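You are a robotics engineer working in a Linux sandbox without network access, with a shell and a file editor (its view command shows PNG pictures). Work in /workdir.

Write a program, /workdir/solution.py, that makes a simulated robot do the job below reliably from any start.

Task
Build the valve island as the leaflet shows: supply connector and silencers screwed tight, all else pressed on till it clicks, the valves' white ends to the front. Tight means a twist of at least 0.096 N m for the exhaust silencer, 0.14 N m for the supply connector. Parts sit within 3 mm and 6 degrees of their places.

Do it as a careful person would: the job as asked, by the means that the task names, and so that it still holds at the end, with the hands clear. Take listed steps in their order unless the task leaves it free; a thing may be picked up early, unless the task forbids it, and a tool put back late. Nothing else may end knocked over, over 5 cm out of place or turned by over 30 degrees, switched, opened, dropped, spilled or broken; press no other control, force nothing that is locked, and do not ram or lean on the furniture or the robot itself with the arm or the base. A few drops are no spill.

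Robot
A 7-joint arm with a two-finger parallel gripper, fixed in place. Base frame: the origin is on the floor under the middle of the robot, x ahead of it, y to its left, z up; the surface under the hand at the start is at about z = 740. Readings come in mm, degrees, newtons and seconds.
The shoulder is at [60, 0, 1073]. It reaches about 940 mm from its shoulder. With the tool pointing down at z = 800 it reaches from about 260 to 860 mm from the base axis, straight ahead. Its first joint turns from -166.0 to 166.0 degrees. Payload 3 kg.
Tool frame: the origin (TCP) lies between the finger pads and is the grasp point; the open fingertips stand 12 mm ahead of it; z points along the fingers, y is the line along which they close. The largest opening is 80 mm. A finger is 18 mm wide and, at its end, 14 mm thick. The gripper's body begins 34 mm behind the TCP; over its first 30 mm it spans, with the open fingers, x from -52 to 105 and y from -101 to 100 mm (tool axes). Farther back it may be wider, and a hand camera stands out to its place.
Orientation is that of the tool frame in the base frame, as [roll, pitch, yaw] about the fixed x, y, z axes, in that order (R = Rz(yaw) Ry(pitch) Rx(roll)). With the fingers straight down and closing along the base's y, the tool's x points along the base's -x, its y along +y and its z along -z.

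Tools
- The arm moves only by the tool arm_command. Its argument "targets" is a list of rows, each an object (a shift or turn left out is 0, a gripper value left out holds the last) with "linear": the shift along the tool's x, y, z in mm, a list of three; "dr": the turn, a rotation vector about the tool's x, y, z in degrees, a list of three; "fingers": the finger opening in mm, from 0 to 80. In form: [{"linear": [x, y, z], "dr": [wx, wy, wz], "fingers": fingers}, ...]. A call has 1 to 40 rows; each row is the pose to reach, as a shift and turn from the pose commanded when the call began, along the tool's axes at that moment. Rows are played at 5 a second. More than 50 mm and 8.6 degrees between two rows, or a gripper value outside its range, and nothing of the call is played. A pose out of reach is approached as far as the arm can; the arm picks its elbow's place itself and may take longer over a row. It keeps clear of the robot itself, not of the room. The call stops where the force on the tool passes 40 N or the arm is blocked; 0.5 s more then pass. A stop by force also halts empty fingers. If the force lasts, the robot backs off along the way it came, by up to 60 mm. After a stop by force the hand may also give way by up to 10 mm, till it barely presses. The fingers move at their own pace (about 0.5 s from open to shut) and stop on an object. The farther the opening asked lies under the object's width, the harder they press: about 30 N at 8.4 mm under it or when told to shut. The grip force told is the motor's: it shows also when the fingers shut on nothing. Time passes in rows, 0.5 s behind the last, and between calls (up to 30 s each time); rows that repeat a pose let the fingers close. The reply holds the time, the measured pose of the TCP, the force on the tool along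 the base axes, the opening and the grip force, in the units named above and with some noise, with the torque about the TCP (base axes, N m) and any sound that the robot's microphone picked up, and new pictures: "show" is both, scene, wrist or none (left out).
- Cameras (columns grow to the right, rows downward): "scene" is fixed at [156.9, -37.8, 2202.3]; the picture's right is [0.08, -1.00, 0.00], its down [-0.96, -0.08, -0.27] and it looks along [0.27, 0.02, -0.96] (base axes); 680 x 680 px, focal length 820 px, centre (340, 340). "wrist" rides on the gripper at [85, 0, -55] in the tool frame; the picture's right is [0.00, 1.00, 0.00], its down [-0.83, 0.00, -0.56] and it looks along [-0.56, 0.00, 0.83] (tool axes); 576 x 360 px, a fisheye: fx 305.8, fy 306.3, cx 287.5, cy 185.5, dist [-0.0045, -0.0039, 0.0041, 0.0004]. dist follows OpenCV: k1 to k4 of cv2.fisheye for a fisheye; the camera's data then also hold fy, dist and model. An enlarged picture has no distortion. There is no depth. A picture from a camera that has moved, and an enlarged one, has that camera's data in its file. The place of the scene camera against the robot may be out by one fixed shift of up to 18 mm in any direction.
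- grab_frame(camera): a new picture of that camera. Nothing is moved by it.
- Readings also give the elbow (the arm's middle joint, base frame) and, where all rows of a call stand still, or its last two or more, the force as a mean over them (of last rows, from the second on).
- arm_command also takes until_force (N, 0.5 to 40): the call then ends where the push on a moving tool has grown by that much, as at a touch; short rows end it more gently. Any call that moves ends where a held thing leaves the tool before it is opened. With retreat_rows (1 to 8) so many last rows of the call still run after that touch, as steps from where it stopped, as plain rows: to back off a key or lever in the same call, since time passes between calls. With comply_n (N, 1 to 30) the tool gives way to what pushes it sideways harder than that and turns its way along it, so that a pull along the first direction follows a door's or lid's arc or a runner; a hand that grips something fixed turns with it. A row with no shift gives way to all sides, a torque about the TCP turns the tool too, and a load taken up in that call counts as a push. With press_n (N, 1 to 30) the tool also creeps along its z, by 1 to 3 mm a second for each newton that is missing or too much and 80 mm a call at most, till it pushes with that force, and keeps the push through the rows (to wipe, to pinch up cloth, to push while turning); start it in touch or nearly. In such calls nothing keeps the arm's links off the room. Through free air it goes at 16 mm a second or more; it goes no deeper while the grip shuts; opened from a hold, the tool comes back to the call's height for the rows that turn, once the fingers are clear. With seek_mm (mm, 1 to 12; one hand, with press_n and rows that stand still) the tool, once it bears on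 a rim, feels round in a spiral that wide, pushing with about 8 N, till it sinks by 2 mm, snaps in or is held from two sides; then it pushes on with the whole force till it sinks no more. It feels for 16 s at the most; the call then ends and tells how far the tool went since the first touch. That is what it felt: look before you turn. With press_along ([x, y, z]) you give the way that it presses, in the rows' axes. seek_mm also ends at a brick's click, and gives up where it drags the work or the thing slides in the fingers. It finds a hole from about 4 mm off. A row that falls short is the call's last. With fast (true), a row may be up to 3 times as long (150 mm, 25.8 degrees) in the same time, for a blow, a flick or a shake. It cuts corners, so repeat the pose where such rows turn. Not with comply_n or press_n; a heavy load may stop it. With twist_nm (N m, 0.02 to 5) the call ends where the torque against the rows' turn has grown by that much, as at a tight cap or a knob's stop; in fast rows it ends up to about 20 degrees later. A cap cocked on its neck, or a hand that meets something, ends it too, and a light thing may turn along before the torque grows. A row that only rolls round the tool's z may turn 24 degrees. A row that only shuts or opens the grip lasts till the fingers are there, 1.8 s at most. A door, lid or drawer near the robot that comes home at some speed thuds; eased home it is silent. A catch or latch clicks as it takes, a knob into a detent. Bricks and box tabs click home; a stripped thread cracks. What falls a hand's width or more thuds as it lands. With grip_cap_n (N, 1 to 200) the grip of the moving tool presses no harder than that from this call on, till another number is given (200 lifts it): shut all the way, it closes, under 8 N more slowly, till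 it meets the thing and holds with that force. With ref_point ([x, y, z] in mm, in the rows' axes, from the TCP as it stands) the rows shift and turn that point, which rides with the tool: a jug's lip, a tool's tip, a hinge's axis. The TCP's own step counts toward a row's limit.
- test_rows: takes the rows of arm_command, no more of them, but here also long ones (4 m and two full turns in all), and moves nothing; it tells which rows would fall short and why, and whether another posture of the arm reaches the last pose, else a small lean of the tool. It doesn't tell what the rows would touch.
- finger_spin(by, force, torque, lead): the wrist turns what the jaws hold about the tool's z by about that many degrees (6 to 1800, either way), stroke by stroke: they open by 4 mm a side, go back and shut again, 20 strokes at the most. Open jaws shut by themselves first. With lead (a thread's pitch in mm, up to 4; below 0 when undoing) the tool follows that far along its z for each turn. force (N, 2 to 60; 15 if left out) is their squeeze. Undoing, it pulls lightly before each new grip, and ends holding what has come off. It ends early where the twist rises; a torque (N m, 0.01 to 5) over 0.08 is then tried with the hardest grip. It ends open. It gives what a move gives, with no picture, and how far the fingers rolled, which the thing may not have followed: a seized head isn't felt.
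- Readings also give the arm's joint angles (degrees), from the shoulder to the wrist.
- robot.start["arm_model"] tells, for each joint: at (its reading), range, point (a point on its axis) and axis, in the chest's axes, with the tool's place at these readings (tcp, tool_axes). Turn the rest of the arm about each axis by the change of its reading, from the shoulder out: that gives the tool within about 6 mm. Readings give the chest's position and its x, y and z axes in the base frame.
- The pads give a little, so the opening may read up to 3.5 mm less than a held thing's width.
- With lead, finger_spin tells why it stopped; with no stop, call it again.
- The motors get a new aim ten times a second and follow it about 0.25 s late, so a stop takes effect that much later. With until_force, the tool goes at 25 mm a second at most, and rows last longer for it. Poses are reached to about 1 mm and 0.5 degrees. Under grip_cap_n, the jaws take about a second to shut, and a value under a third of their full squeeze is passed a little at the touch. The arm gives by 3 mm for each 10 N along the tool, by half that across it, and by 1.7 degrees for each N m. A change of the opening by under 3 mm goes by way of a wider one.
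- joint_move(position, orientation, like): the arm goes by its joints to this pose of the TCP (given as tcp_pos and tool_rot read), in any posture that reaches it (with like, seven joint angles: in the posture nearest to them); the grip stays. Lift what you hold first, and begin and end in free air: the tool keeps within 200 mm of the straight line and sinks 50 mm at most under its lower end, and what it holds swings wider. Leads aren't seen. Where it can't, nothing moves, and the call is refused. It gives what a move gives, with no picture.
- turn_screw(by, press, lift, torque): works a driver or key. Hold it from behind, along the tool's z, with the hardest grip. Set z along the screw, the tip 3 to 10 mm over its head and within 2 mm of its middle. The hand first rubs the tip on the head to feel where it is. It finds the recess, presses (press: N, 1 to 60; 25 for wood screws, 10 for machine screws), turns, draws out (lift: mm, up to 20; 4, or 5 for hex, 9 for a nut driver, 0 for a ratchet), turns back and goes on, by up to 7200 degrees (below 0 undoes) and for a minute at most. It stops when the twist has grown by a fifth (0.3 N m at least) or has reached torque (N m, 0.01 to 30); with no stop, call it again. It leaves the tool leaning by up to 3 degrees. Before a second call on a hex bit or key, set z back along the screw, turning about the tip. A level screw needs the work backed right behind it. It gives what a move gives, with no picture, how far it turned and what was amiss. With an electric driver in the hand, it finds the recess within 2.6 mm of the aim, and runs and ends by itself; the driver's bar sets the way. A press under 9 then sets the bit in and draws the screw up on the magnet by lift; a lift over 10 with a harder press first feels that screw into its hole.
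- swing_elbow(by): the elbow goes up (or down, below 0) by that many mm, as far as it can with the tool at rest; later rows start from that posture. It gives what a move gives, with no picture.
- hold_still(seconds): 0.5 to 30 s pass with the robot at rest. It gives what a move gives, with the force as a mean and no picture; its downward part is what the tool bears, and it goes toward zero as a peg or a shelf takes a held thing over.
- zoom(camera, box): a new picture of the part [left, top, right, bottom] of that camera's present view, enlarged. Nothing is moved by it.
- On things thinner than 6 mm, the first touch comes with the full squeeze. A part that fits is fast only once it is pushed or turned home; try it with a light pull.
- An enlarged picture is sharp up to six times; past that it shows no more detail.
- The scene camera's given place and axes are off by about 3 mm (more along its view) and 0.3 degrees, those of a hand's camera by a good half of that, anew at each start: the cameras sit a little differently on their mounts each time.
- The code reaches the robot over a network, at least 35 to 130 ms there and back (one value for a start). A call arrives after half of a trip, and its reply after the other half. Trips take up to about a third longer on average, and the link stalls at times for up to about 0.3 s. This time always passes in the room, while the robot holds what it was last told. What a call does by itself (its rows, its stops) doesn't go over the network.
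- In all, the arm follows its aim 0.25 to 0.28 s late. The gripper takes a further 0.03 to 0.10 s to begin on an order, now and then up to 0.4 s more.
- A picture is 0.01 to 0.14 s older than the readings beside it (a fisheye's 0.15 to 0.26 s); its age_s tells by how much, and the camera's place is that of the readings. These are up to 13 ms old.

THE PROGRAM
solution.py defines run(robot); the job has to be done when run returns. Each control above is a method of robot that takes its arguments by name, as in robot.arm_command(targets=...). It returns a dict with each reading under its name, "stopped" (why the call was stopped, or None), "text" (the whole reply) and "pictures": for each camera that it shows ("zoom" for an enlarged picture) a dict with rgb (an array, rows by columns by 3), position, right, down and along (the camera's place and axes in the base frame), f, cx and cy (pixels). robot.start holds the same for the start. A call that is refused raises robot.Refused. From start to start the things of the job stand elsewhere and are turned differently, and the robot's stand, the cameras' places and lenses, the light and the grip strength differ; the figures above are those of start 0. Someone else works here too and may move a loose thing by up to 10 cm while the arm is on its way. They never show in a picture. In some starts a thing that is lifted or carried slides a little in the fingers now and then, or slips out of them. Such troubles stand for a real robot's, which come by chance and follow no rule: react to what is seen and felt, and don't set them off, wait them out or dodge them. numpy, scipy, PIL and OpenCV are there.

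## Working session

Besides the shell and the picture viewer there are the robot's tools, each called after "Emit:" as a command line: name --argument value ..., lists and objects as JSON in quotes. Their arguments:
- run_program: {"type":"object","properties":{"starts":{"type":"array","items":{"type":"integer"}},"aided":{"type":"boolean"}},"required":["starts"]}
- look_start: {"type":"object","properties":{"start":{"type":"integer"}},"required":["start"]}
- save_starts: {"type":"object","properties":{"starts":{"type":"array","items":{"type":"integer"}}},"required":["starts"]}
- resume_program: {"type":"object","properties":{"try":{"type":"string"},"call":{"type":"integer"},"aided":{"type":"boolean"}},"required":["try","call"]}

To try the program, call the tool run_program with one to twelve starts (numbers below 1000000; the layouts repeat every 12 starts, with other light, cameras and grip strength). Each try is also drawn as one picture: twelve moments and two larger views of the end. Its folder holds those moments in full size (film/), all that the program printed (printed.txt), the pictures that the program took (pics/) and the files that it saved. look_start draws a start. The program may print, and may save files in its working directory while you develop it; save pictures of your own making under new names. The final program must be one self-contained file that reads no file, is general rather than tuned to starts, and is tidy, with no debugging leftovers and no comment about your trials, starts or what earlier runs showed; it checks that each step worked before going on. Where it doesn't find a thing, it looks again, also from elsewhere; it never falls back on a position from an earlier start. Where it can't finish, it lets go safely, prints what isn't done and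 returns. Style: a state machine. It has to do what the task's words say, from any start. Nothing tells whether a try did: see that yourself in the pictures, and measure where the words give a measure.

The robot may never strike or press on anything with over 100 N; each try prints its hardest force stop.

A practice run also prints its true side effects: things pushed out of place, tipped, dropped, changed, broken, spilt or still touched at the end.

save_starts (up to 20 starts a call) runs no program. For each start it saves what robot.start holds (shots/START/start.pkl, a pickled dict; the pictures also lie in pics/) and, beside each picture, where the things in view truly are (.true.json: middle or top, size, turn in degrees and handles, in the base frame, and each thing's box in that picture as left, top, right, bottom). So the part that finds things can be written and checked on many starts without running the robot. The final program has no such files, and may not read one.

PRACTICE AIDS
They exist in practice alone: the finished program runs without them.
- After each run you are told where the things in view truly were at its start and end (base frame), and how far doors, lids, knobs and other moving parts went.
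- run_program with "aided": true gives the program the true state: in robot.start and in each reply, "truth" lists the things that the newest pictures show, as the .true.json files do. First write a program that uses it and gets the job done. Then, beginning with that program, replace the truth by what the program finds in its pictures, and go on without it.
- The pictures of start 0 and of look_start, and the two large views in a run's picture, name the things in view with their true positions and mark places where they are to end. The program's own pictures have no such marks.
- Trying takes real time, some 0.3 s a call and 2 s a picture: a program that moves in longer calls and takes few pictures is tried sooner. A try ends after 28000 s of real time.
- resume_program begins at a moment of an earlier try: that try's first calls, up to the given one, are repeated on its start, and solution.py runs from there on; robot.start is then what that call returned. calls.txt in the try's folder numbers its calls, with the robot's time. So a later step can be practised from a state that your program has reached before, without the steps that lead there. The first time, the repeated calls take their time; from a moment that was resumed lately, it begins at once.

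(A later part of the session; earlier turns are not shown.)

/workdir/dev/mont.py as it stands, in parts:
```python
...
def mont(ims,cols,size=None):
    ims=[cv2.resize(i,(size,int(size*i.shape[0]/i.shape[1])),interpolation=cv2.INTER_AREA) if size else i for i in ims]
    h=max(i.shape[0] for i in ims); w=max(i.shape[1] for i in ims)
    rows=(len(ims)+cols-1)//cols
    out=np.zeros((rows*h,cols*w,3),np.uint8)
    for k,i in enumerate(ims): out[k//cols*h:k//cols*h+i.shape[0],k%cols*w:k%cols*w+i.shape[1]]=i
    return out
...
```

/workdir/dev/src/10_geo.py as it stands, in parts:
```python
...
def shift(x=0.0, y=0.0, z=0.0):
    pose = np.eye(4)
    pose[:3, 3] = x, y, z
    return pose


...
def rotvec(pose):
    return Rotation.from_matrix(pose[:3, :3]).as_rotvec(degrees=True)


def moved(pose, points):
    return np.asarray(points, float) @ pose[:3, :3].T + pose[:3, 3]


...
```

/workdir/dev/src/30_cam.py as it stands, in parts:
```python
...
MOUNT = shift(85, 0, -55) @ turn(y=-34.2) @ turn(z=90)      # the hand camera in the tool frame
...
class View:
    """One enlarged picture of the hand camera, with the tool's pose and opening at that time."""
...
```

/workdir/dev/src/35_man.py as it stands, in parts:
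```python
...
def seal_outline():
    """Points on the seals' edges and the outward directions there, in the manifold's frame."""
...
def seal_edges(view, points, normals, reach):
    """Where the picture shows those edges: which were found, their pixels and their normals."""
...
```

Emit:
run_program --starts '[12,13,14,15,16,17,18,19,20,21,22,23]' --aided true

```text
start 12: the program ran to its end; ended at 62 s after 59 calls; force stops 0; side effects: none; picture: runs/008_start12/film.png
truly, at the start (base frame, mm): double valve middle [569.0, 340.0, 764.0], turned -90.0 degrees; single valve middle [569.0, 382.0, 761.0], turned 90.0 degrees; blanking cover middle [635.0, 501.0, 749.0], turned -101.0 degrees; single valve middle [569.0, 256.0, 761.0], turned -90.0 degrees; double valve middle [569.0, 298.0, 764.0], turned 90.0 degrees; solenoid coil middle [790.0, 355.0, 757.0], turned -60.0 degrees; hose fitting middle [735.0, -387.0, 755.0], turned 63.0 degrees; solenoid coil middle [514.0, 96.0, 757.0], turned 28.0 degrees; hose fitting middle [706.0, -323.0, 755.0], turned -131.0 degrees; solenoid coil middle [477.0, 160.0, 757.0], turned -6.0 degrees; hose fitting middle [736.0, -262.0, 755.0], turned -33.0 degrees; solenoid coil middle [484.0, -84.0, 757.0], turned -1.0 degrees; hose fitting middle [686.0, -31.0, 755.0], turned 142.0 degrees; exhaust silencer middle [555.0, -221.0, 771.0], turned -70.0 degrees; exhaust silencer middle [576.0, -277.0, 771.0], turned -70.0 degrees; supply connector middle [611.0, -485.0, 760.0], turned -3.0 degrees
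truly, at the end (base frame, mm): double valve middle [569.0, 340.0, 764.0], turned -90.0 degrees; single valve middle [569.0, 382.0, 761.0], turned 90.0 degrees; blanking cover middle [635.0, 501.0, 749.0], turned -101.0 degrees; single valve middle [569.0, 256.0, 761.0], turned -90.0 degrees; double valve middle [569.0, 298.0, 764.0], turned 90.0 degrees; solenoid coil middle [790.0, 355.0, 757.0], turned -60.0 degrees; hose fitting middle [735.0, -387.0, 755.0], turned 63.0 degrees; solenoid coil middle [514.0, 96.0, 757.0], turned 28.0 degrees; hose fitting middle [706.0, -323.0, 755.0], turned -131.0 degrees; solenoid coil middle [477.0, 160.0, 757.0], turned -6.0 degrees; hose fitting middle [736.0, -262.0, 755.0], turned -33.0 degrees; solenoid coil middle [484.0, -84.0, 757.0], turned -1.0 degrees; hose fitting middle [686.0, -31.0, 755.0], turned 142.0 degrees; exhaust silencer middle [555.0, -221.0, 771.0], turned -70.0 degrees; exhaust silencer middle [576.0, -277.0, 771.0], turned -70.0 degrees; supply connector middle [611.0, -485.0, 760.0], turned -3.0 degrees
guess [634. -12. 770.] az -1 M (array([587.2, -10.8, 770. ]), 0.2)
M [586.03  -9.81 770.02] -0.64 mount [ 2.19 -0.55  0.47] [ 0.08 -0.42  0.37] miss 0.058
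short -130 390  [417.2 377.8 989. ] [419.71814347 381.49635052 986.53796329]
real 119

start 13: the program ran to its end; ended at 65 s after 59 calls; force stops 0; side effects: none; picture: runs/008_start13/film.png
truly, at the start (base frame, mm): double valve middle [608.0, 427.0, 764.0], turned -89.0 degrees; single valve middle [589.0, 484.0, 763.0], turned 148.0 degrees; blanking cover middle [457.0, 296.0, 749.0], turned 47.0 degrees; single valve middle [621.0, 310.0, 761.0], turned -98.0 degrees; double valve middle [609.0, 385.0, 764.0], turned 91.0 degrees; solenoid coil middle [715.0, 169.0, 757.0], turned 63.0 degrees; hose fitting middle [501.0, -111.0, 755.0], turned 112.0 degrees; solenoid coil middle [347.0, 58.0, 757.0], turned -118.0 degrees; hose fitting middle [498.0, 47.0, 755.0], turned -146.0 degrees; solenoid coil middle [327.0, 291.0, 757.0], turned 36.0 degrees; hose fitting middle [512.0, -176.0, 755.0], turned 109.0 degrees; solenoid coil middle [705.0, 84.0, 757.0], turned -127.0 degrees; hose fitting middle [602.0, -397.0, 755.0], turned -48.0 degrees; exhaust silencer middle [598.0, -120.0, 767.0], turned 142.0 degrees; exhaust silencer middle [613.0, -248.0, 771.0], turned -90.0 degrees; supply connector middle [613.0, -308.0, 768.0], turned -90.0 degrees
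truly, at the end (base frame, mm): double valve middle [608.0, 427.0, 764.0], turned -89.0 degrees; single valve middle [589.0, 484.0, 763.0], turned 148.0 degrees; blanking cover middle [457.0, 296.0, 749.0], turned 47.0 degrees; single valve middle [621.0, 310.0, 761.0], turned -98.0 degrees; double valve middle [609.0, 385.0, 764.0], turned 91.0 degrees; solenoid coil middle [715.0, 169.0, 757.0], turned 63.0 degrees; hose fitting middle [501.0, -111.0, 755.0], turned 112.0 degrees; solenoid coil middle [347.0, 58.0, 757.0], turned -118.0 degrees; hose fitting middle [498.0, 47.0, 755.0], turned -146.0 degrees; solenoid coil middle [327.0, 291.0, 757.0], turned 36.0 degrees; hose fitting middle [512.0, -176.0, 755.0], turned 109.0 degrees; solenoid coil middle [705.0, 84.0, 757.0], turned -127.0 degrees; hose fitting middle [602.0, -397.0, 755.0], turned -48.0 degrees; exhaust silencer middle [598.0, -120.0, 767.0], turned 142.0 degrees; exhaust silencer middle [613.0, -248.0, 771.0], turned -90.0 degrees; supply connector middle [613.0, -308.0, 768.0], turned -90.0 degrees
guess [461.  47. 770.] az 7 M (array([583.3,  41.6, 770. ]), 0.7)
M [585.93  39.96 769.19] -0.52 mount [-0.62 -0.34  0.43] [-0.27 -0.28  0.66] miss 0.009
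real 118

start 14: the program ran to its end; ended at 60 s after 59 calls; force stops 0; side effects: none; picture: runs/008_start14/film.png
truly, at the start (base frame, mm): double valve middle [226.0, 767.0, 764.0], turned 168.0 degrees; single valve middle [60.0, 772.0, 756.0], turned -81.0 degrees; blanking cover middle [387.0, 633.0, 749.0], turned -35.0 degrees; single valve middle [301.0, 680.0, 761.0], turned -47.0 degrees; double valve middle [273.0, 711.0, 764.0], turned 133.0 degrees; solenoid coil middle [149.0, 704.0, 757.0], turned 133.0 degrees; hose fitting middle [572.0, 211.0, 755.0], turned 98.0 degrees; solenoid coil middle [218.0, 608.0, 757.0], turned -55.0 degrees; hose fitting middle [785.0, 339.0, 755.0], turned -100.0 degrees; solenoid coil middle [510.0, 578.0, 757.0], turned -28.0 degrees; hose fitting middle [668.0, 435.0, 755.0], turned -164.0 degrees; solenoid coil middle [414.0, 364.0, 757.0], turned 142.0 degrees; hose fitting middle [849.0, 257.0, 755.0], turned 56.0 degrees; exhaust silencer middle [672.0, 336.0, 771.0], turned -45.0 degrees; exhaust silencer middle [715.0, 293.0, 771.0], turned -45.0 degrees; supply connector middle [757.0, 251.0, 768.0], turned -45.0 degrees
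truly, at the end (base frame, mm): double valve middle [226.0, 767.0, 764.0], turned 168.0 degrees; single valve middle [60.0, 772.0, 756.0], turned -81.0 degrees; blanking cover middle [387.0, 633.0, 749.0], turned -35.0 degrees; single valve middle [301.0, 680.0, 761.0], turned -47.0 degrees; double valve middle [273.0, 711.0, 764.0], turned 133.0 degrees; solenoid coil middle [149.0, 704.0, 757.0], turned 133.0 degrees; hose fitting middle [572.0, 211.0, 755.0], turned 98.0 degrees; solenoid coil middle [218.0, 608.0, 757.0], turned -55.0 degrees; hose fitting middle [785.0, 339.0, 755.0], turned -100.0 degrees; solenoid coil middle [510.0, 578.0, 757.0], turned -28.0 degrees; hose fitting middle [668.0, 435.0, 755.0], turned -164.0 degrees; solenoid coil middle [414.0, 364.0, 757.0], turned 142.0 degrees; hose fitting middle [849.0, 257.0, 755.0], turned 56.0 degrees; exhaust silencer middle [672.0, 336.0, 771.0], turned -45.0 degrees; exhaust silencer middle [715.0, 293.0, 771.0], turned -45.0 degrees; supply connector middle [757.0, 251.0, 768.0], turned -45.0 degrees
guess [517. 449. 770.] az 45 M (array([490.9, 475.6, 770. ]), 45.2)
M [491.89 478.09 769.13] 46.47 mount [-2.27 -0.24  3.23] [-0.21  0.69 -1.47] miss 0.228
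short 110 130  [ 401.3  579.1 1003.4] [ 405.95347706  579.43586618 1001.18313765]
real 122

start 15: the program ran to its end; ended at 61 s after 59 calls; force stops 0; side effects: none; picture: runs/008_start15/film.png
truly, at the start (base frame, mm): double valve middle [249.0, 707.0, 764.0], turned -45.0 degrees; single valve middle [208.0, 746.0, 761.0], turned 135.0 degrees; blanking cover middle [289.0, 483.0, 749.0], turned 145.0 degrees; single valve middle [308.0, 647.0, 761.0], turned -45.0 degrees; double valve middle [278.0, 677.0, 764.0], turned 135.0 degrees; solenoid coil middle [604.0, 608.0, 757.0], turned 34.0 degrees; hose fitting middle [639.0, 182.0, 755.0], turned 75.0 degrees; solenoid coil middle [532.0, 651.0, 757.0], turned -174.0 degrees; hose fitting middle [770.0, 334.0, 755.0], turned -156.0 degrees; solenoid coil middle [355.0, 334.0, 757.0], turned -61.0 degrees; hose fitting middle [434.0, 373.0, 755.0], turned 31.0 degrees; solenoid coil middle [464.0, 627.0, 757.0], turned 24.0 degrees; hose fitting middle [775.0, 59.0, 755.0], turned -59.0 degrees; exhaust silencer middle [708.0, 301.0, 771.0], turned -45.0 degrees; exhaust silencer middle [750.0, 258.0, 771.0], turned -45.0 degrees; supply connector middle [793.0, 216.0, 768.0], turned -45.0 degrees
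truly, at the end (base frame, mm): double valve middle [249.0, 707.0, 764.0], turned -45.0 degrees; single valve middle [208.0, 746.0, 761.0], turned 135.0 degrees; blanking cover middle [289.0, 483.0, 749.0], turned 145.0 degrees; single valve middle [308.0, 647.0, 761.0], turned -45.0 degrees; double valve middle [278.0, 677.0, 764.0], turned 135.0 degrees; solenoid coil middle [604.0, 608.0, 757.0], turned 34.0 degrees; hose fitting middle [639.0, 182.0, 755.0], turned 75.0 degrees; solenoid coil middle [532.0, 651.0, 757.0], turned -174.0 degrees; hose fitting middle [770.0, 334.0, 755.0], turned -156.0 degrees; solenoid coil middle [355.0, 334.0, 757.0], turned -61.0 degrees; hose fitting middle [434.0, 373.0, 755.0], turned 31.0 degrees; solenoid coil middle [464.0, 627.0, 757.0], turned 24.0 degrees; hose fitting middle [775.0, 59.0, 755.0], turned -59.0 degrees; exhaust silencer middle [708.0, 301.0, 771.0], turned -45.0 degrees; exhaust silencer middle [750.0, 258.0, 771.0], turned -45.0 degrees; supply connector middle [793.0, 216.0, 768.0], turned -45.0 degrees
guess [439. 330. 770.] az 41 M (array([529.9, 440.3, 770. ]), 44.9)
M [527.53 442.77 771.67] 43.2 mount [ 4.72  1.47 -3.53] [ 0.22 -0.58  1.69] miss 0.261
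real 115

start 16: the program ran to its end; ended at 62 s after 59 calls; force stops 0; side effects: none; picture: runs/008_start16/film.png
truly, at the start (base frame, mm): double valve middle [569.0, 340.0, 764.0], turned -90.0 degrees; single valve middle [569.0, 382.0, 761.0], turned 90.0 degrees; blanking cover middle [498.0, 209.0, 749.0], turned 27.0 degrees; single valve middle [562.0, 207.0, 763.0], turned -16.0 degrees; double valve middle [562.0, 274.0, 764.0], turned 73.0 degrees; solenoid coil middle [377.0, 33.0, 757.0], turned -55.0 degrees; hose fitting middle [675.0, -233.0, 755.0], turned -179.0 degrees; solenoid coil middle [433.0, 306.0, 757.0], turned 60.0 degrees; hose fitting middle [675.0, -98.0, 755.0], turned -179.0 degrees; solenoid coil middle [756.0, 159.0, 757.0], turned 131.0 degrees; hose fitting middle [453.0, 14.0, 755.0], turned -56.0 degrees; solenoid coil middle [695.0, 358.0, 757.0], turned -105.0 degrees; hose fitting middle [386.0, -174.0, 755.0], turned -88.0 degrees; exhaust silencer middle [613.0, -238.0, 771.0], turned -90.0 degrees; exhaust silencer middle [613.0, -298.0, 771.0], turned -90.0 degrees; supply connector middle [735.0, -400.0, 760.0], turned -43.0 degrees
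truly, at the end (base frame, mm): double valve middle [569.0, 340.0, 764.0], turned -90.0 degrees; single valve middle [569.0, 382.0, 761.0], turned 90.0 degrees; blanking cover middle [498.0, 209.0, 749.0], turned 27.0 degrees; single valve middle [562.0, 207.0, 763.0], turned -16.0 degrees; double valve middle [562.0, 274.0, 764.0], turned 73.0 degrees; solenoid coil middle [377.0, 33.0, 757.0], turned -55.0 degrees; hose fitting middle [675.0, -233.0, 755.0], turned -179.0 degrees; solenoid coil middle [433.0, 306.0, 757.0], turned 60.0 degrees; hose fitting middle [675.0, -98.0, 755.0], turned -179.0 degrees; solenoid coil middle [756.0, 159.0, 757.0], turned 131.0 degrees; hose fitting middle [453.0, 14.0, 755.0], turned -56.0 degrees; solenoid coil middle [695.0, 358.0, 757.0], turned -105.0 degrees; hose fitting middle [386.0, -174.0, 755.0], turned -88.0 degrees; exhaust silencer middle [613.0, -238.0, 771.0], turned -90.0 degrees; exhaust silencer middle [613.0, -298.0, 771.0], turned -90.0 degrees; supply connector middle [735.0, -400.0, 760.0], turned -43.0 degrees
guess [482. -11. 770.] az -1 M (array([586.5, -12. , 770. ]), 0.3)
M [586.   -10.17 770.15] -0.48 mount [ 2.84 -0.54  1.17] [ 0.11 -0.28  0.53] miss 0.237
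real 127

start 17: the program ran to its end; ended at 60 s after 59 calls; force stops 0; side effects: none; picture: runs/008_start17/film.png
truly, at the start (base frame, mm): double valve middle [569.0, 290.0, 764.0], turned -90.0 degrees; single valve middle [571.0, 391.0, 756.0], turned 77.0 degrees; blanking cover middle [750.0, 244.0, 749.0], turned -137.0 degrees; single valve middle [569.0, 206.0, 761.0], turned -90.0 degrees; double valve middle [586.0, 251.0, 764.0], turned -108.0 degrees; solenoid coil middle [465.0, 256.0, 757.0], turned -120.0 degrees; hose fitting middle [526.0, -500.0, 755.0], turned 176.0 degrees; solenoid coil middle [482.0, -12.0, 757.0], turned 3.0 degrees; hose fitting middle [456.0, -85.0, 755.0], turned 166.0 degrees; solenoid coil middle [697.0, 88.0, 757.0], turned -90.0 degrees; hose fitting middle [771.0, -306.0, 755.0], turned -150.0 degrees; solenoid coil middle [599.0, 157.0, 762.0], turned -90.0 degrees; hose fitting middle [704.0, -384.0, 755.0], turned 33.0 degrees; exhaust silencer middle [617.0, -297.0, 771.0], turned -94.0 degrees; exhaust silencer middle [612.0, -357.0, 771.0], turned -94.0 degrees; supply connector middle [608.0, -417.0, 768.0], turned -94.0 degrees
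truly, at the end (base frame, mm): double valve middle [569.0, 290.0, 764.0], turned -90.0 degrees; single valve middle [571.0, 391.0, 756.0], turned 77.0 degrees; blanking cover middle [750.0, 244.0, 749.0], turned -137.0 degrees; single valve middle [569.0, 206.0, 761.0], turned -90.0 degrees; double valve middle [586.0, 251.0, 764.0], turned -108.0 degrees; solenoid coil middle [465.0, 256.0, 757.0], turned -120.0 degrees; hose fitting middle [526.0, -500.0, 755.0], turned 176.0 degrees; solenoid coil middle [482.0, -12.0, 757.0], turned 3.0 degrees; hose fitting middle [456.0, -85.0, 755.0], turned 166.0 degrees; solenoid coil middle [697.0, 88.0, 757.0], turned -90.0 degrees; hose fitting middle [771.0, -306.0, 755.0], turned -150.0 degrees; solenoid coil middle [599.0, 157.0, 762.0], turned -90.0 degrees; hose fitting middle [704.0, -384.0, 755.0], turned 33.0 degrees; exhaust silencer middle [617.0, -297.0, 771.0], turned -94.0 degrees; exhaust silencer middle [612.0, -357.0, 771.0], turned -94.0 degrees; supply connector middle [608.0, -417.0, 768.0], turned -94.0 degrees
guess [594. -40. 770.] az -4 M (array([583.7, -59.7, 770. ]), 0.2)
M [586.03 -60.01 769.82] -0.19 mount [-0.23  1.32 -4.33] [ 0.07 -0.05  0.13] miss 0.233
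short -130 130  [414.   65.7 989.5] [415.81313461  70.29038991 986.336854  ]
short -130 390  [414.4 336.4 985.5] [416.6843298  330.28893033 986.336854  ]
short 110 390  [607.1 328.9 999.8] [ 601.59414633  329.2993518  1001.87119239]
real 128

start 18: the program ran to its end; ended at 63 s after 59 calls; force stops 0; side effects: none; picture: runs/008_start18/film.png
truly, at the start (base frame, mm): double valve middle [197.0, 678.0, 764.0], turned -45.0 degrees; single valve middle [117.0, 783.0, 756.0], turned 26.0 degrees; blanking cover middle [104.0, 516.0, 749.0], turned -146.0 degrees; single valve middle [257.0, 619.0, 761.0], turned -45.0 degrees; double valve middle [227.0, 648.0, 764.0], turned 135.0 degrees; solenoid coil middle [323.0, 441.0, 757.0], turned 149.0 degrees; hose fitting middle [664.0, 454.0, 755.0], turned 17.0 degrees; solenoid coil middle [543.0, 557.0, 757.0], turned -69.0 degrees; hose fitting middle [372.0, 380.0, 755.0], turned 149.0 degrees; solenoid coil middle [255.0, 489.0, 757.0], turned 45.0 degrees; hose fitting middle [531.0, 51.0, 755.0], turned -66.0 degrees; solenoid coil middle [502.0, 615.0, 757.0], turned 86.0 degrees; hose fitting middle [506.0, 298.0, 755.0], turned -174.0 degrees; exhaust silencer middle [641.0, 317.0, 771.0], turned -42.0 degrees; exhaust silencer middle [686.0, 277.0, 771.0], turned -42.0 degrees; supply connector middle [791.0, 108.0, 760.0], turned 33.0 degrees
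truly, at the end (base frame, mm): double valve middle [197.0, 678.0, 764.0], turned -45.0 degrees; single valve middle [117.0, 783.0, 756.0], turned 26.0 degrees; blanking cover middle [104.0, 516.0, 749.0], turned -146.0 degrees; single valve middle [257.0, 619.0, 761.0], turned -45.0 degrees; double valve middle [227.0, 648.0, 764.0], turned 135.0 degrees; solenoid coil middle [323.0, 441.0, 757.0], turned 149.0 degrees; hose fitting middle [664.0, 454.0, 755.0], turned 17.0 degrees; solenoid coil middle [543.0, 557.0, 757.0], turned -69.0 degrees; hose fitting middle [372.0, 380.0, 755.0], turned 149.0 degrees; solenoid coil middle [255.0, 489.0, 757.0], turned 45.0 degrees; hose fitting middle [531.0, 51.0, 755.0], turned -66.0 degrees; solenoid coil middle [502.0, 615.0, 757.0], turned 86.0 degrees; hose fitting middle [506.0, 298.0, 755.0], turned -174.0 degrees; exhaust silencer middle [641.0, 317.0, 771.0], turned -42.0 degrees; exhaust silencer middle [686.0, 277.0, 771.0], turned -42.0 degrees; supply connector middle [791.0, 108.0, 760.0], turned 33.0 degrees
guess [424. 417. 770.] az 49 M (array([456., 445., 770.]), 44.3)
M [456.79 442.63 770.25] 45.85 mount [-3.57 -0.33 -2.57] [ 0.21  0.45 -0.81] miss 0.251
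real 124

start 19: the program ran to its end; ended at 67 s after 59 calls; force stops 0; side effects: none; picture: runs/008_start19/film.png
truly, at the start (base frame, mm): double valve middle [237.0, 685.0, 764.0], turned -48.0 degrees; single valve middle [209.0, 717.0, 761.0], turned 132.0 degrees; blanking cover middle [334.0, 673.0, 754.0], turned -162.0 degrees; single valve middle [402.0, 400.0, 756.0], turned -31.0 degrees; double valve middle [266.0, 654.0, 764.0], turned 132.0 degrees; solenoid coil middle [330.0, 827.0, 757.0], turned 69.0 degrees; hose fitting middle [825.0, 78.0, 755.0], turned 19.0 degrees; solenoid coil middle [171.0, 489.0, 757.0], turned -134.0 degrees; hose fitting middle [437.0, 440.0, 755.0], turned 51.0 degrees; solenoid coil middle [482.0, 642.0, 757.0], turned 107.0 degrees; hose fitting middle [790.0, 258.0, 755.0], turned -174.0 degrees; solenoid coil middle [242.0, 488.0, 757.0], turned 150.0 degrees; hose fitting middle [683.0, 448.0, 755.0], turned 163.0 degrees; exhaust silencer middle [658.0, 262.0, 771.0], turned -47.0 degrees; exhaust silencer middle [699.0, 218.0, 771.0], turned -47.0 degrees; supply connector middle [787.0, 55.0, 752.0], turned -176.0 degrees
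truly, at the end (base frame, mm): double valve middle [237.0, 685.0, 764.0], turned -48.0 degrees; single valve middle [209.0, 717.0, 761.0], turned 132.0 degrees; blanking cover middle [334.0, 673.0, 754.0], turned -162.0 degrees; single valve middle [402.0, 400.0, 756.0], turned -31.0 degrees; double valve middle [266.0, 654.0, 764.0], turned 132.0 degrees; solenoid coil middle [330.0, 827.0, 757.0], turned 69.0 degrees; hose fitting middle [825.0, 78.0, 755.0], turned 19.0 degrees; solenoid coil middle [171.0, 489.0, 757.0], turned -134.0 degrees; hose fitting middle [437.0, 440.0, 755.0], turned 51.0 degrees; solenoid coil middle [482.0, 642.0, 757.0], turned 107.0 degrees; hose fitting middle [790.0, 258.0, 755.0], turned -174.0 degrees; solenoid coil middle [242.0, 488.0, 757.0], turned 150.0 degrees; hose fitting middle [683.0, 448.0, 755.0], turned 163.0 degrees; exhaust silencer middle [658.0, 262.0, 771.0], turned -47.0 degrees; exhaust silencer middle [699.0, 218.0, 771.0], turned -47.0 degrees; supply connector middle [787.0, 55.0, 752.0], turned -176.0 degrees
guess [510. 418. 770.] az 43 M (array([526.3, 445. , 770. ]), 44.4)
M [527.49 442.64 769.98] 43.86 mount [-0.35 -0.94  1.15] [ 0.02 -0.49  1.2 ] miss 0.21
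short 110 -390  [ 812.   172.5 1006.2] [ 808.64189505  170.62538412 1002.03713173]
real 136

start 20: the program ran to its end; ended at 61 s after 59 calls; force stops 0; side effects: none; picture: runs/008_start20/film.png
truly, at the start (base frame, mm): double valve middle [196.0, 545.0, 764.0], turned -77.0 degrees; single valve middle [194.0, 592.0, 763.0], turned -10.0 degrees; blanking cover middle [628.0, 441.0, 749.0], turned -175.0 degrees; single valve middle [231.0, 438.0, 761.0], turned 41.0 degrees; double valve middle [205.0, 504.0, 764.0], turned 103.0 degrees; solenoid coil middle [63.0, 577.0, 757.0], turned 105.0 degrees; hose fitting middle [672.0, 106.0, 755.0], turned -119.0 degrees; solenoid coil middle [166.0, 678.0, 757.0], turned -170.0 degrees; hose fitting middle [719.0, 104.0, 755.0], turned -80.0 degrees; solenoid coil middle [528.0, 563.0, 757.0], turned -120.0 degrees; hose fitting middle [461.0, 128.0, 755.0], turned 45.0 degrees; solenoid coil middle [395.0, 330.0, 757.0], turned 28.0 degrees; hose fitting middle [565.0, 203.0, 755.0], turned 7.0 degrees; exhaust silencer middle [716.0, 325.0, 771.0], turned -44.0 degrees; exhaust silencer middle [760.0, 283.0, 771.0], turned -44.0 degrees; supply connector middle [803.0, 242.0, 768.0], turned -44.0 degrees
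truly, at the end (base frame, mm): double valve middle [196.0, 545.0, 764.0], turned -77.0 degrees; single valve middle [194.0, 592.0, 763.0], turned -10.0 degrees; blanking cover middle [628.0, 441.0, 749.0], turned -175.0 degrees; single valve middle [231.0, 438.0, 761.0], turned 41.0 degrees; double valve middle [205.0, 504.0, 764.0], turned 103.0 degrees; solenoid coil middle [63.0, 577.0, 757.0], turned 105.0 degrees; hose fitting middle [672.0, 106.0, 755.0], turned -119.0 degrees; solenoid coil middle [166.0, 678.0, 757.0], turned -170.0 degrees; hose fitting middle [719.0, 104.0, 755.0], turned -80.0 degrees; solenoid coil middle [528.0, 563.0, 757.0], turned -120.0 degrees; hose fitting middle [461.0, 128.0, 755.0], turned 45.0 degrees; solenoid coil middle [395.0, 330.0, 757.0], turned 28.0 degrees; hose fitting middle [565.0, 203.0, 755.0], turned 7.0 degrees; exhaust silencer middle [716.0, 325.0, 771.0], turned -44.0 degrees; exhaust silencer middle [760.0, 283.0, 771.0], turned -44.0 degrees; supply connector middle [803.0, 242.0, 768.0], turned -44.0 degrees
guess [405. 391. 770.] az 49 M (array([493.7, 405.6, 770. ]), 45.1)
M [492.13 407.43 770.07] 45.51 mount [ 1.52 -1.67 -1.92] [-0.13  0.37 -0.52] miss 0.236
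real 117

start 21: the program ran to its end; ended at 68 s after 59 calls; force stops 0; side effects: none; picture: runs/008_start21/film.png
truly, at the start (base frame, mm): double valve middle [350.0, 681.0, 764.0], turned -61.0 degrees; single valve middle [188.0, 699.0, 756.0], turned -127.0 degrees; blanking cover middle [431.0, 660.0, 754.0], turned 86.0 degrees; single valve middle [391.0, 608.0, 761.0], turned -61.0 degrees; double valve middle [370.0, 645.0, 764.0], turned 119.0 degrees; solenoid coil middle [478.0, 365.0, 757.0], turned 82.0 degrees; hose fitting middle [721.0, 341.0, 755.0], turned 105.0 degrees; solenoid coil middle [401.0, 394.0, 757.0], turned -168.0 degrees; hose fitting middle [559.0, 559.0, 755.0], turned 93.0 degrees; solenoid coil middle [317.0, 467.0, 757.0], turned -71.0 degrees; hose fitting middle [720.0, 429.0, 755.0], turned 140.0 degrees; solenoid coil middle [680.0, 478.0, 757.0], turned -78.0 degrees; hose fitting middle [804.0, 329.0, 755.0], turned 106.0 degrees; exhaust silencer middle [646.0, 253.0, 762.0], turned 85.0 degrees; exhaust silencer middle [746.0, 148.0, 771.0], turned -69.0 degrees; supply connector middle [852.0, 32.0, 752.0], turned -23.0 degrees
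truly, at the end (base frame, mm): double valve middle [350.0, 681.0, 764.0], turned -61.0 degrees; single valve middle [188.0, 699.0, 756.0], turned -127.0 degrees; blanking cover middle [431.0, 660.0, 754.0], turned 86.0 degrees; single valve middle [391.0, 608.0, 761.0], turned -61.0 degrees; double valve middle [370.0, 645.0, 764.0], turned 119.0 degrees; solenoid coil middle [478.0, 365.0, 757.0], turned 82.0 degrees; hose fitting middle [721.0, 341.0, 755.0], turned 105.0 degrees; solenoid coil middle [401.0, 394.0, 757.0], turned -168.0 degrees; hose fitting middle [559.0, 559.0, 755.0], turned 93.0 degrees; solenoid coil middle [317.0, 467.0, 757.0], turned -71.0 degrees; hose fitting middle [720.0, 429.0, 755.0], turned 140.0 degrees; solenoid coil middle [680.0, 478.0, 757.0], turned -78.0 degrees; hose fitting middle [804.0, 329.0, 755.0], turned 106.0 degrees; exhaust silencer middle [646.0, 253.0, 762.0], turned 85.0 degrees; exhaust silencer middle [746.0, 148.0, 771.0], turned -69.0 degrees; supply connector middle [852.0, 32.0, 752.0], turned -23.0 degrees
guess [482. 368. 770.] az 41 M (array([562.6, 404.1, 770. ]), 44.7)
M [562.8  407.55 768.81] 43.86 mount [4.04 0.41 2.42] [-0.25 -0.65  1.08] miss 0.227
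short 110 -130  [663.1 322.6 995.5] [ 664.11484533  322.7243219  1000.8585997 ]
short 110 -390  [ 822.1  155.2 1003.2] [ 844.28328603  135.26943939 1000.8585997 ]
real 127

start 22: the program ran to its end; ended at 62 s after 59 calls; force stops 0; side effects: none; picture: runs/008_start22/film.png
truly, at the start (base frame, mm): double valve middle [232.0, 714.0, 764.0], turned -45.0 degrees; single valve middle [203.0, 743.0, 761.0], turned 135.0 degrees; blanking cover middle [336.0, 560.0, 752.0], turned -31.0 degrees; single valve middle [292.0, 654.0, 761.0], turned -45.0 degrees; double valve middle [262.0, 684.0, 764.0], turned 135.0 degrees; solenoid coil middle [541.0, 574.0, 757.0], turned -139.0 degrees; hose fitting middle [435.0, 399.0, 755.0], turned 30.0 degrees; solenoid coil middle [369.0, 773.0, 757.0], turned -93.0 degrees; hose fitting middle [594.0, 220.0, 755.0], turned 172.0 degrees; solenoid coil middle [481.0, 697.0, 757.0], turned -65.0 degrees; hose fitting middle [572.0, 171.0, 755.0], turned -117.0 degrees; solenoid coil middle [193.0, 572.0, 757.0], turned 59.0 degrees; hose fitting middle [741.0, 394.0, 755.0], turned 41.0 degrees; exhaust silencer middle [683.0, 358.0, 771.0], turned -45.0 degrees; exhaust silencer middle [725.0, 315.0, 771.0], turned -45.0 degrees; supply connector middle [635.0, 167.0, 760.0], turned 53.0 degrees
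truly, at the end (base frame, mm): double valve middle [232.0, 714.0, 764.0], turned -45.0 degrees; single valve middle [203.0, 743.0, 761.0], turned 135.0 degrees; blanking cover middle [336.0, 560.0, 752.0], turned -31.0 degrees; single valve middle [292.0, 654.0, 761.0], turned -45.0 degrees; double valve middle [262.0, 684.0, 764.0], turned 135.0 degrees; solenoid coil middle [541.0, 574.0, 757.0], turned -139.0 degrees; hose fitting middle [435.0, 399.0, 755.0], turned 30.0 degrees; solenoid coil middle [369.0, 773.0, 757.0], turned -93.0 degrees; hose fitting middle [594.0, 220.0, 755.0], turned 172.0 degrees; solenoid coil middle [481.0, 697.0, 757.0], turned -65.0 degrees; hose fitting middle [572.0, 171.0, 755.0], turned -117.0 degrees; solenoid coil middle [193.0, 572.0, 757.0], turned 59.0 degrees; hose fitting middle [741.0, 394.0, 755.0], turned 41.0 degrees; exhaust silencer middle [683.0, 358.0, 771.0], turned -45.0 degrees; exhaust silencer middle [725.0, 315.0, 771.0], turned -45.0 degrees; supply connector middle [635.0, 167.0, 760.0], turned 53.0 degrees
guess [404. 494. 770.] az 55 M (array([492.9, 478.5, 770. ]), 43.6)
M [491.99 478.25 769.34] 44.82 mount [ 1.18 -2.35 -1.66] [ 0.02 -0.08 -0.03] miss 0.063
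short 110 390  [ 219.7  759.1 1003.9] [ 225.81461241  766.36347716 1001.39310108]
real 129

start 23: the program ran to its end; ended at 67 s after 59 calls; force stops 0; side effects: none; picture: runs/008_start23/film.png
truly, at the start (base frame, mm): double valve middle [120.0, 667.0, 764.0], turned -18.0 degrees; single valve middle [80.0, 680.0, 761.0], turned 162.0 degrees; blanking cover middle [459.0, 609.0, 749.0], turned -2.0 degrees; single valve middle [248.0, 632.0, 761.0], turned -48.0 degrees; double valve middle [151.0, 639.0, 766.0], turned 166.0 degrees; solenoid coil middle [272.0, 803.0, 757.0], turned -170.0 degrees; hose fitting middle [524.0, 288.0, 755.0], turned 105.0 degrees; solenoid coil middle [431.0, 673.0, 757.0], turned -14.0 degrees; hose fitting middle [461.0, 290.0, 755.0], turned -108.0 degrees; solenoid coil middle [280.0, 462.0, 757.0], turned -74.0 degrees; hose fitting middle [525.0, 545.0, 755.0], turned -92.0 degrees; solenoid coil middle [394.0, 339.0, 757.0], turned 126.0 degrees; hose fitting middle [281.0, 334.0, 755.0], turned 47.0 degrees; exhaust silencer middle [634.0, 450.0, 762.0], turned -36.0 degrees; exhaust silencer middle [700.0, 292.0, 771.0], turned -47.0 degrees; supply connector middle [741.0, 248.0, 768.0], turned -47.0 degrees
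truly, at the end (base frame, mm): double valve middle [120.0, 667.0, 764.0], turned -18.0 degrees; single valve middle [80.0, 680.0, 761.0], turned 162.0 degrees; blanking cover middle [459.0, 609.0, 749.0], turned -2.0 degrees; single valve middle [248.0, 632.0, 761.0], turned -48.0 degrees; double valve middle [151.0, 639.0, 766.0], turned 166.0 degrees; solenoid coil middle [272.0, 803.0, 757.0], turned -170.0 degrees; hose fitting middle [524.0, 288.0, 755.0], turned 105.0 degrees; solenoid coil middle [431.0, 673.0, 757.0], turned -14.0 degrees; hose fitting middle [461.0, 290.0, 755.0], turned -108.0 degrees; solenoid coil middle [280.0, 462.0, 757.0], turned -74.0 degrees; hose fitting middle [525.0, 545.0, 755.0], turned -92.0 degrees; solenoid coil middle [394.0, 339.0, 757.0], turned 126.0 degrees; hose fitting middle [281.0, 334.0, 755.0], turned 47.0 degrees; exhaust silencer middle [634.0, 450.0, 762.0], turned -36.0 degrees; exhaust silencer middle [700.0, 292.0, 771.0], turned -47.0 degrees; supply connector middle [741.0, 248.0, 768.0], turned -47.0 degrees
guess [319. 461. 770.] az 61 M (array([418.7, 476.6, 770. ]), 45.0)
M [421.19 478.01 769.14] 44.07 mount [ 1.21 -1.04 -0.07] [-0.32 -0.36  0.87] miss 0.213
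real 128
```

```bash
cd /workdir; cat > dev/an1.py <<'EOF'
import pickle,sys
for f in ('10_geo','30_cam','35_man','50_arm'): exec(open(f'dev/src/{f}.py').read())
sys.path.insert(0,'dev'); from mont import mont
ims=[]
for s in range(12,24):
    D=pickle.load(open(f'runs/008_start{s}/shots.pkl','rb'));S=D['shots']
    dp=[];dr=[]
    for x in S:
        p=x['pic'];G=shift(*p['position']);G[:3,:3]=np.array([p['right'],p['down'],p['along']]).T
        C=x['tool']@MOUNT
        dp.append(G[:3,3]-C[:3,3]);dr.append(rotvec(G@inv(C)))
    pts,nr=seal_outline();M=D['M']
    V=[View(x['pic'],x['tool'],80,D['mount']) for x in S[1:5]]
    print(s,np.mean(dp,0).round(2),np.std(dp,0).round(2),np.mean(dr,0).round(2),np.std(dr,0).round(3),[int(seal_edges(v,moved(M,pts),nr@M[:3,:3].T,3)[0].sum()) for v in V], round(S[1]['pic']['age_s'],2))
    ims.append(S[1]['pic']['rgb'][:,:,::-1])
cv2.imwrite('v/a.png',mont(ims,6,330))
EOF
python3 dev/an1.py
```

```text
12 [ 1.32 -0.13  0.75] [0.21 0.25 0.15] [-0.06  0.05  0.15] [0.03  0.051 0.03 ] [130, 124, 109, 124] 0.18
13 [-1.54 -1.09  1.04] [0.18 0.16 0.2 ] [-0.02  0.02 -0.07] [0.033 0.036 0.028] [130, 124, 121, 124] 0.21
14 [-1.67 -0.42  0.84] [0.17 0.2  0.19] [-0.04  0.05 -0.09] [0.038 0.028 0.035] [130, 124, 104, 124] 0.2
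15 [-0.81  0.93  0.72] [0.15 0.17 0.12] [-0.08  0.07  0.07] [0.038 0.036 0.033] [130, 125, 110, 126] 0.21
16 [-0.68 -1.22  0.76] [0.16 0.19 0.17] [0.01 0.02 0.05] [0.041 0.039 0.031] [130, 124, 128, 125] 0.23
17 [-0.32 -1.55  0.82] [0.17 0.23 0.17] [ 0.02  0.07 -0.01] [0.036 0.041 0.036] [130, 126, 128, 126] 0.2
18 [-1.79 -0.    0.97] [0.17 0.17 0.17] [0.05 0.03 0.02] [0.03  0.03  0.027] [130, 124, 115, 124] 0.24
19 [-0.15  1.59  0.9 ] [0.22 0.14 0.17] [ 0.02 -0.08 -0.01] [0.042 0.033 0.039] [130, 124, 105, 124] 0.21
20 [ 0.08 -1.62  0.91] [0.2  0.19 0.18] [ 0.   -0.02  0.02] [0.034 0.028 0.03 ] [130, 113, 125, 125] 0.22
21 [0.9  1.04 0.83] [0.23 0.18 0.21] [-0.01  0.01  0.01] [0.034 0.037 0.046] [130, 124, 108, 126] 0.22
22 [ 0.68 -0.93  0.64] [0.17 0.23 0.19] [-0.02 -0.02  0.02] [0.042 0.031 0.035] [130, 124, 127, 124] 0.17
23 [-1.24  0.48  0.75] [0.25 0.22 0.21] [ 0.03 -0.03  0.04] [0.046 0.041 0.033] [130, 124, 129, 125] 0.19
```

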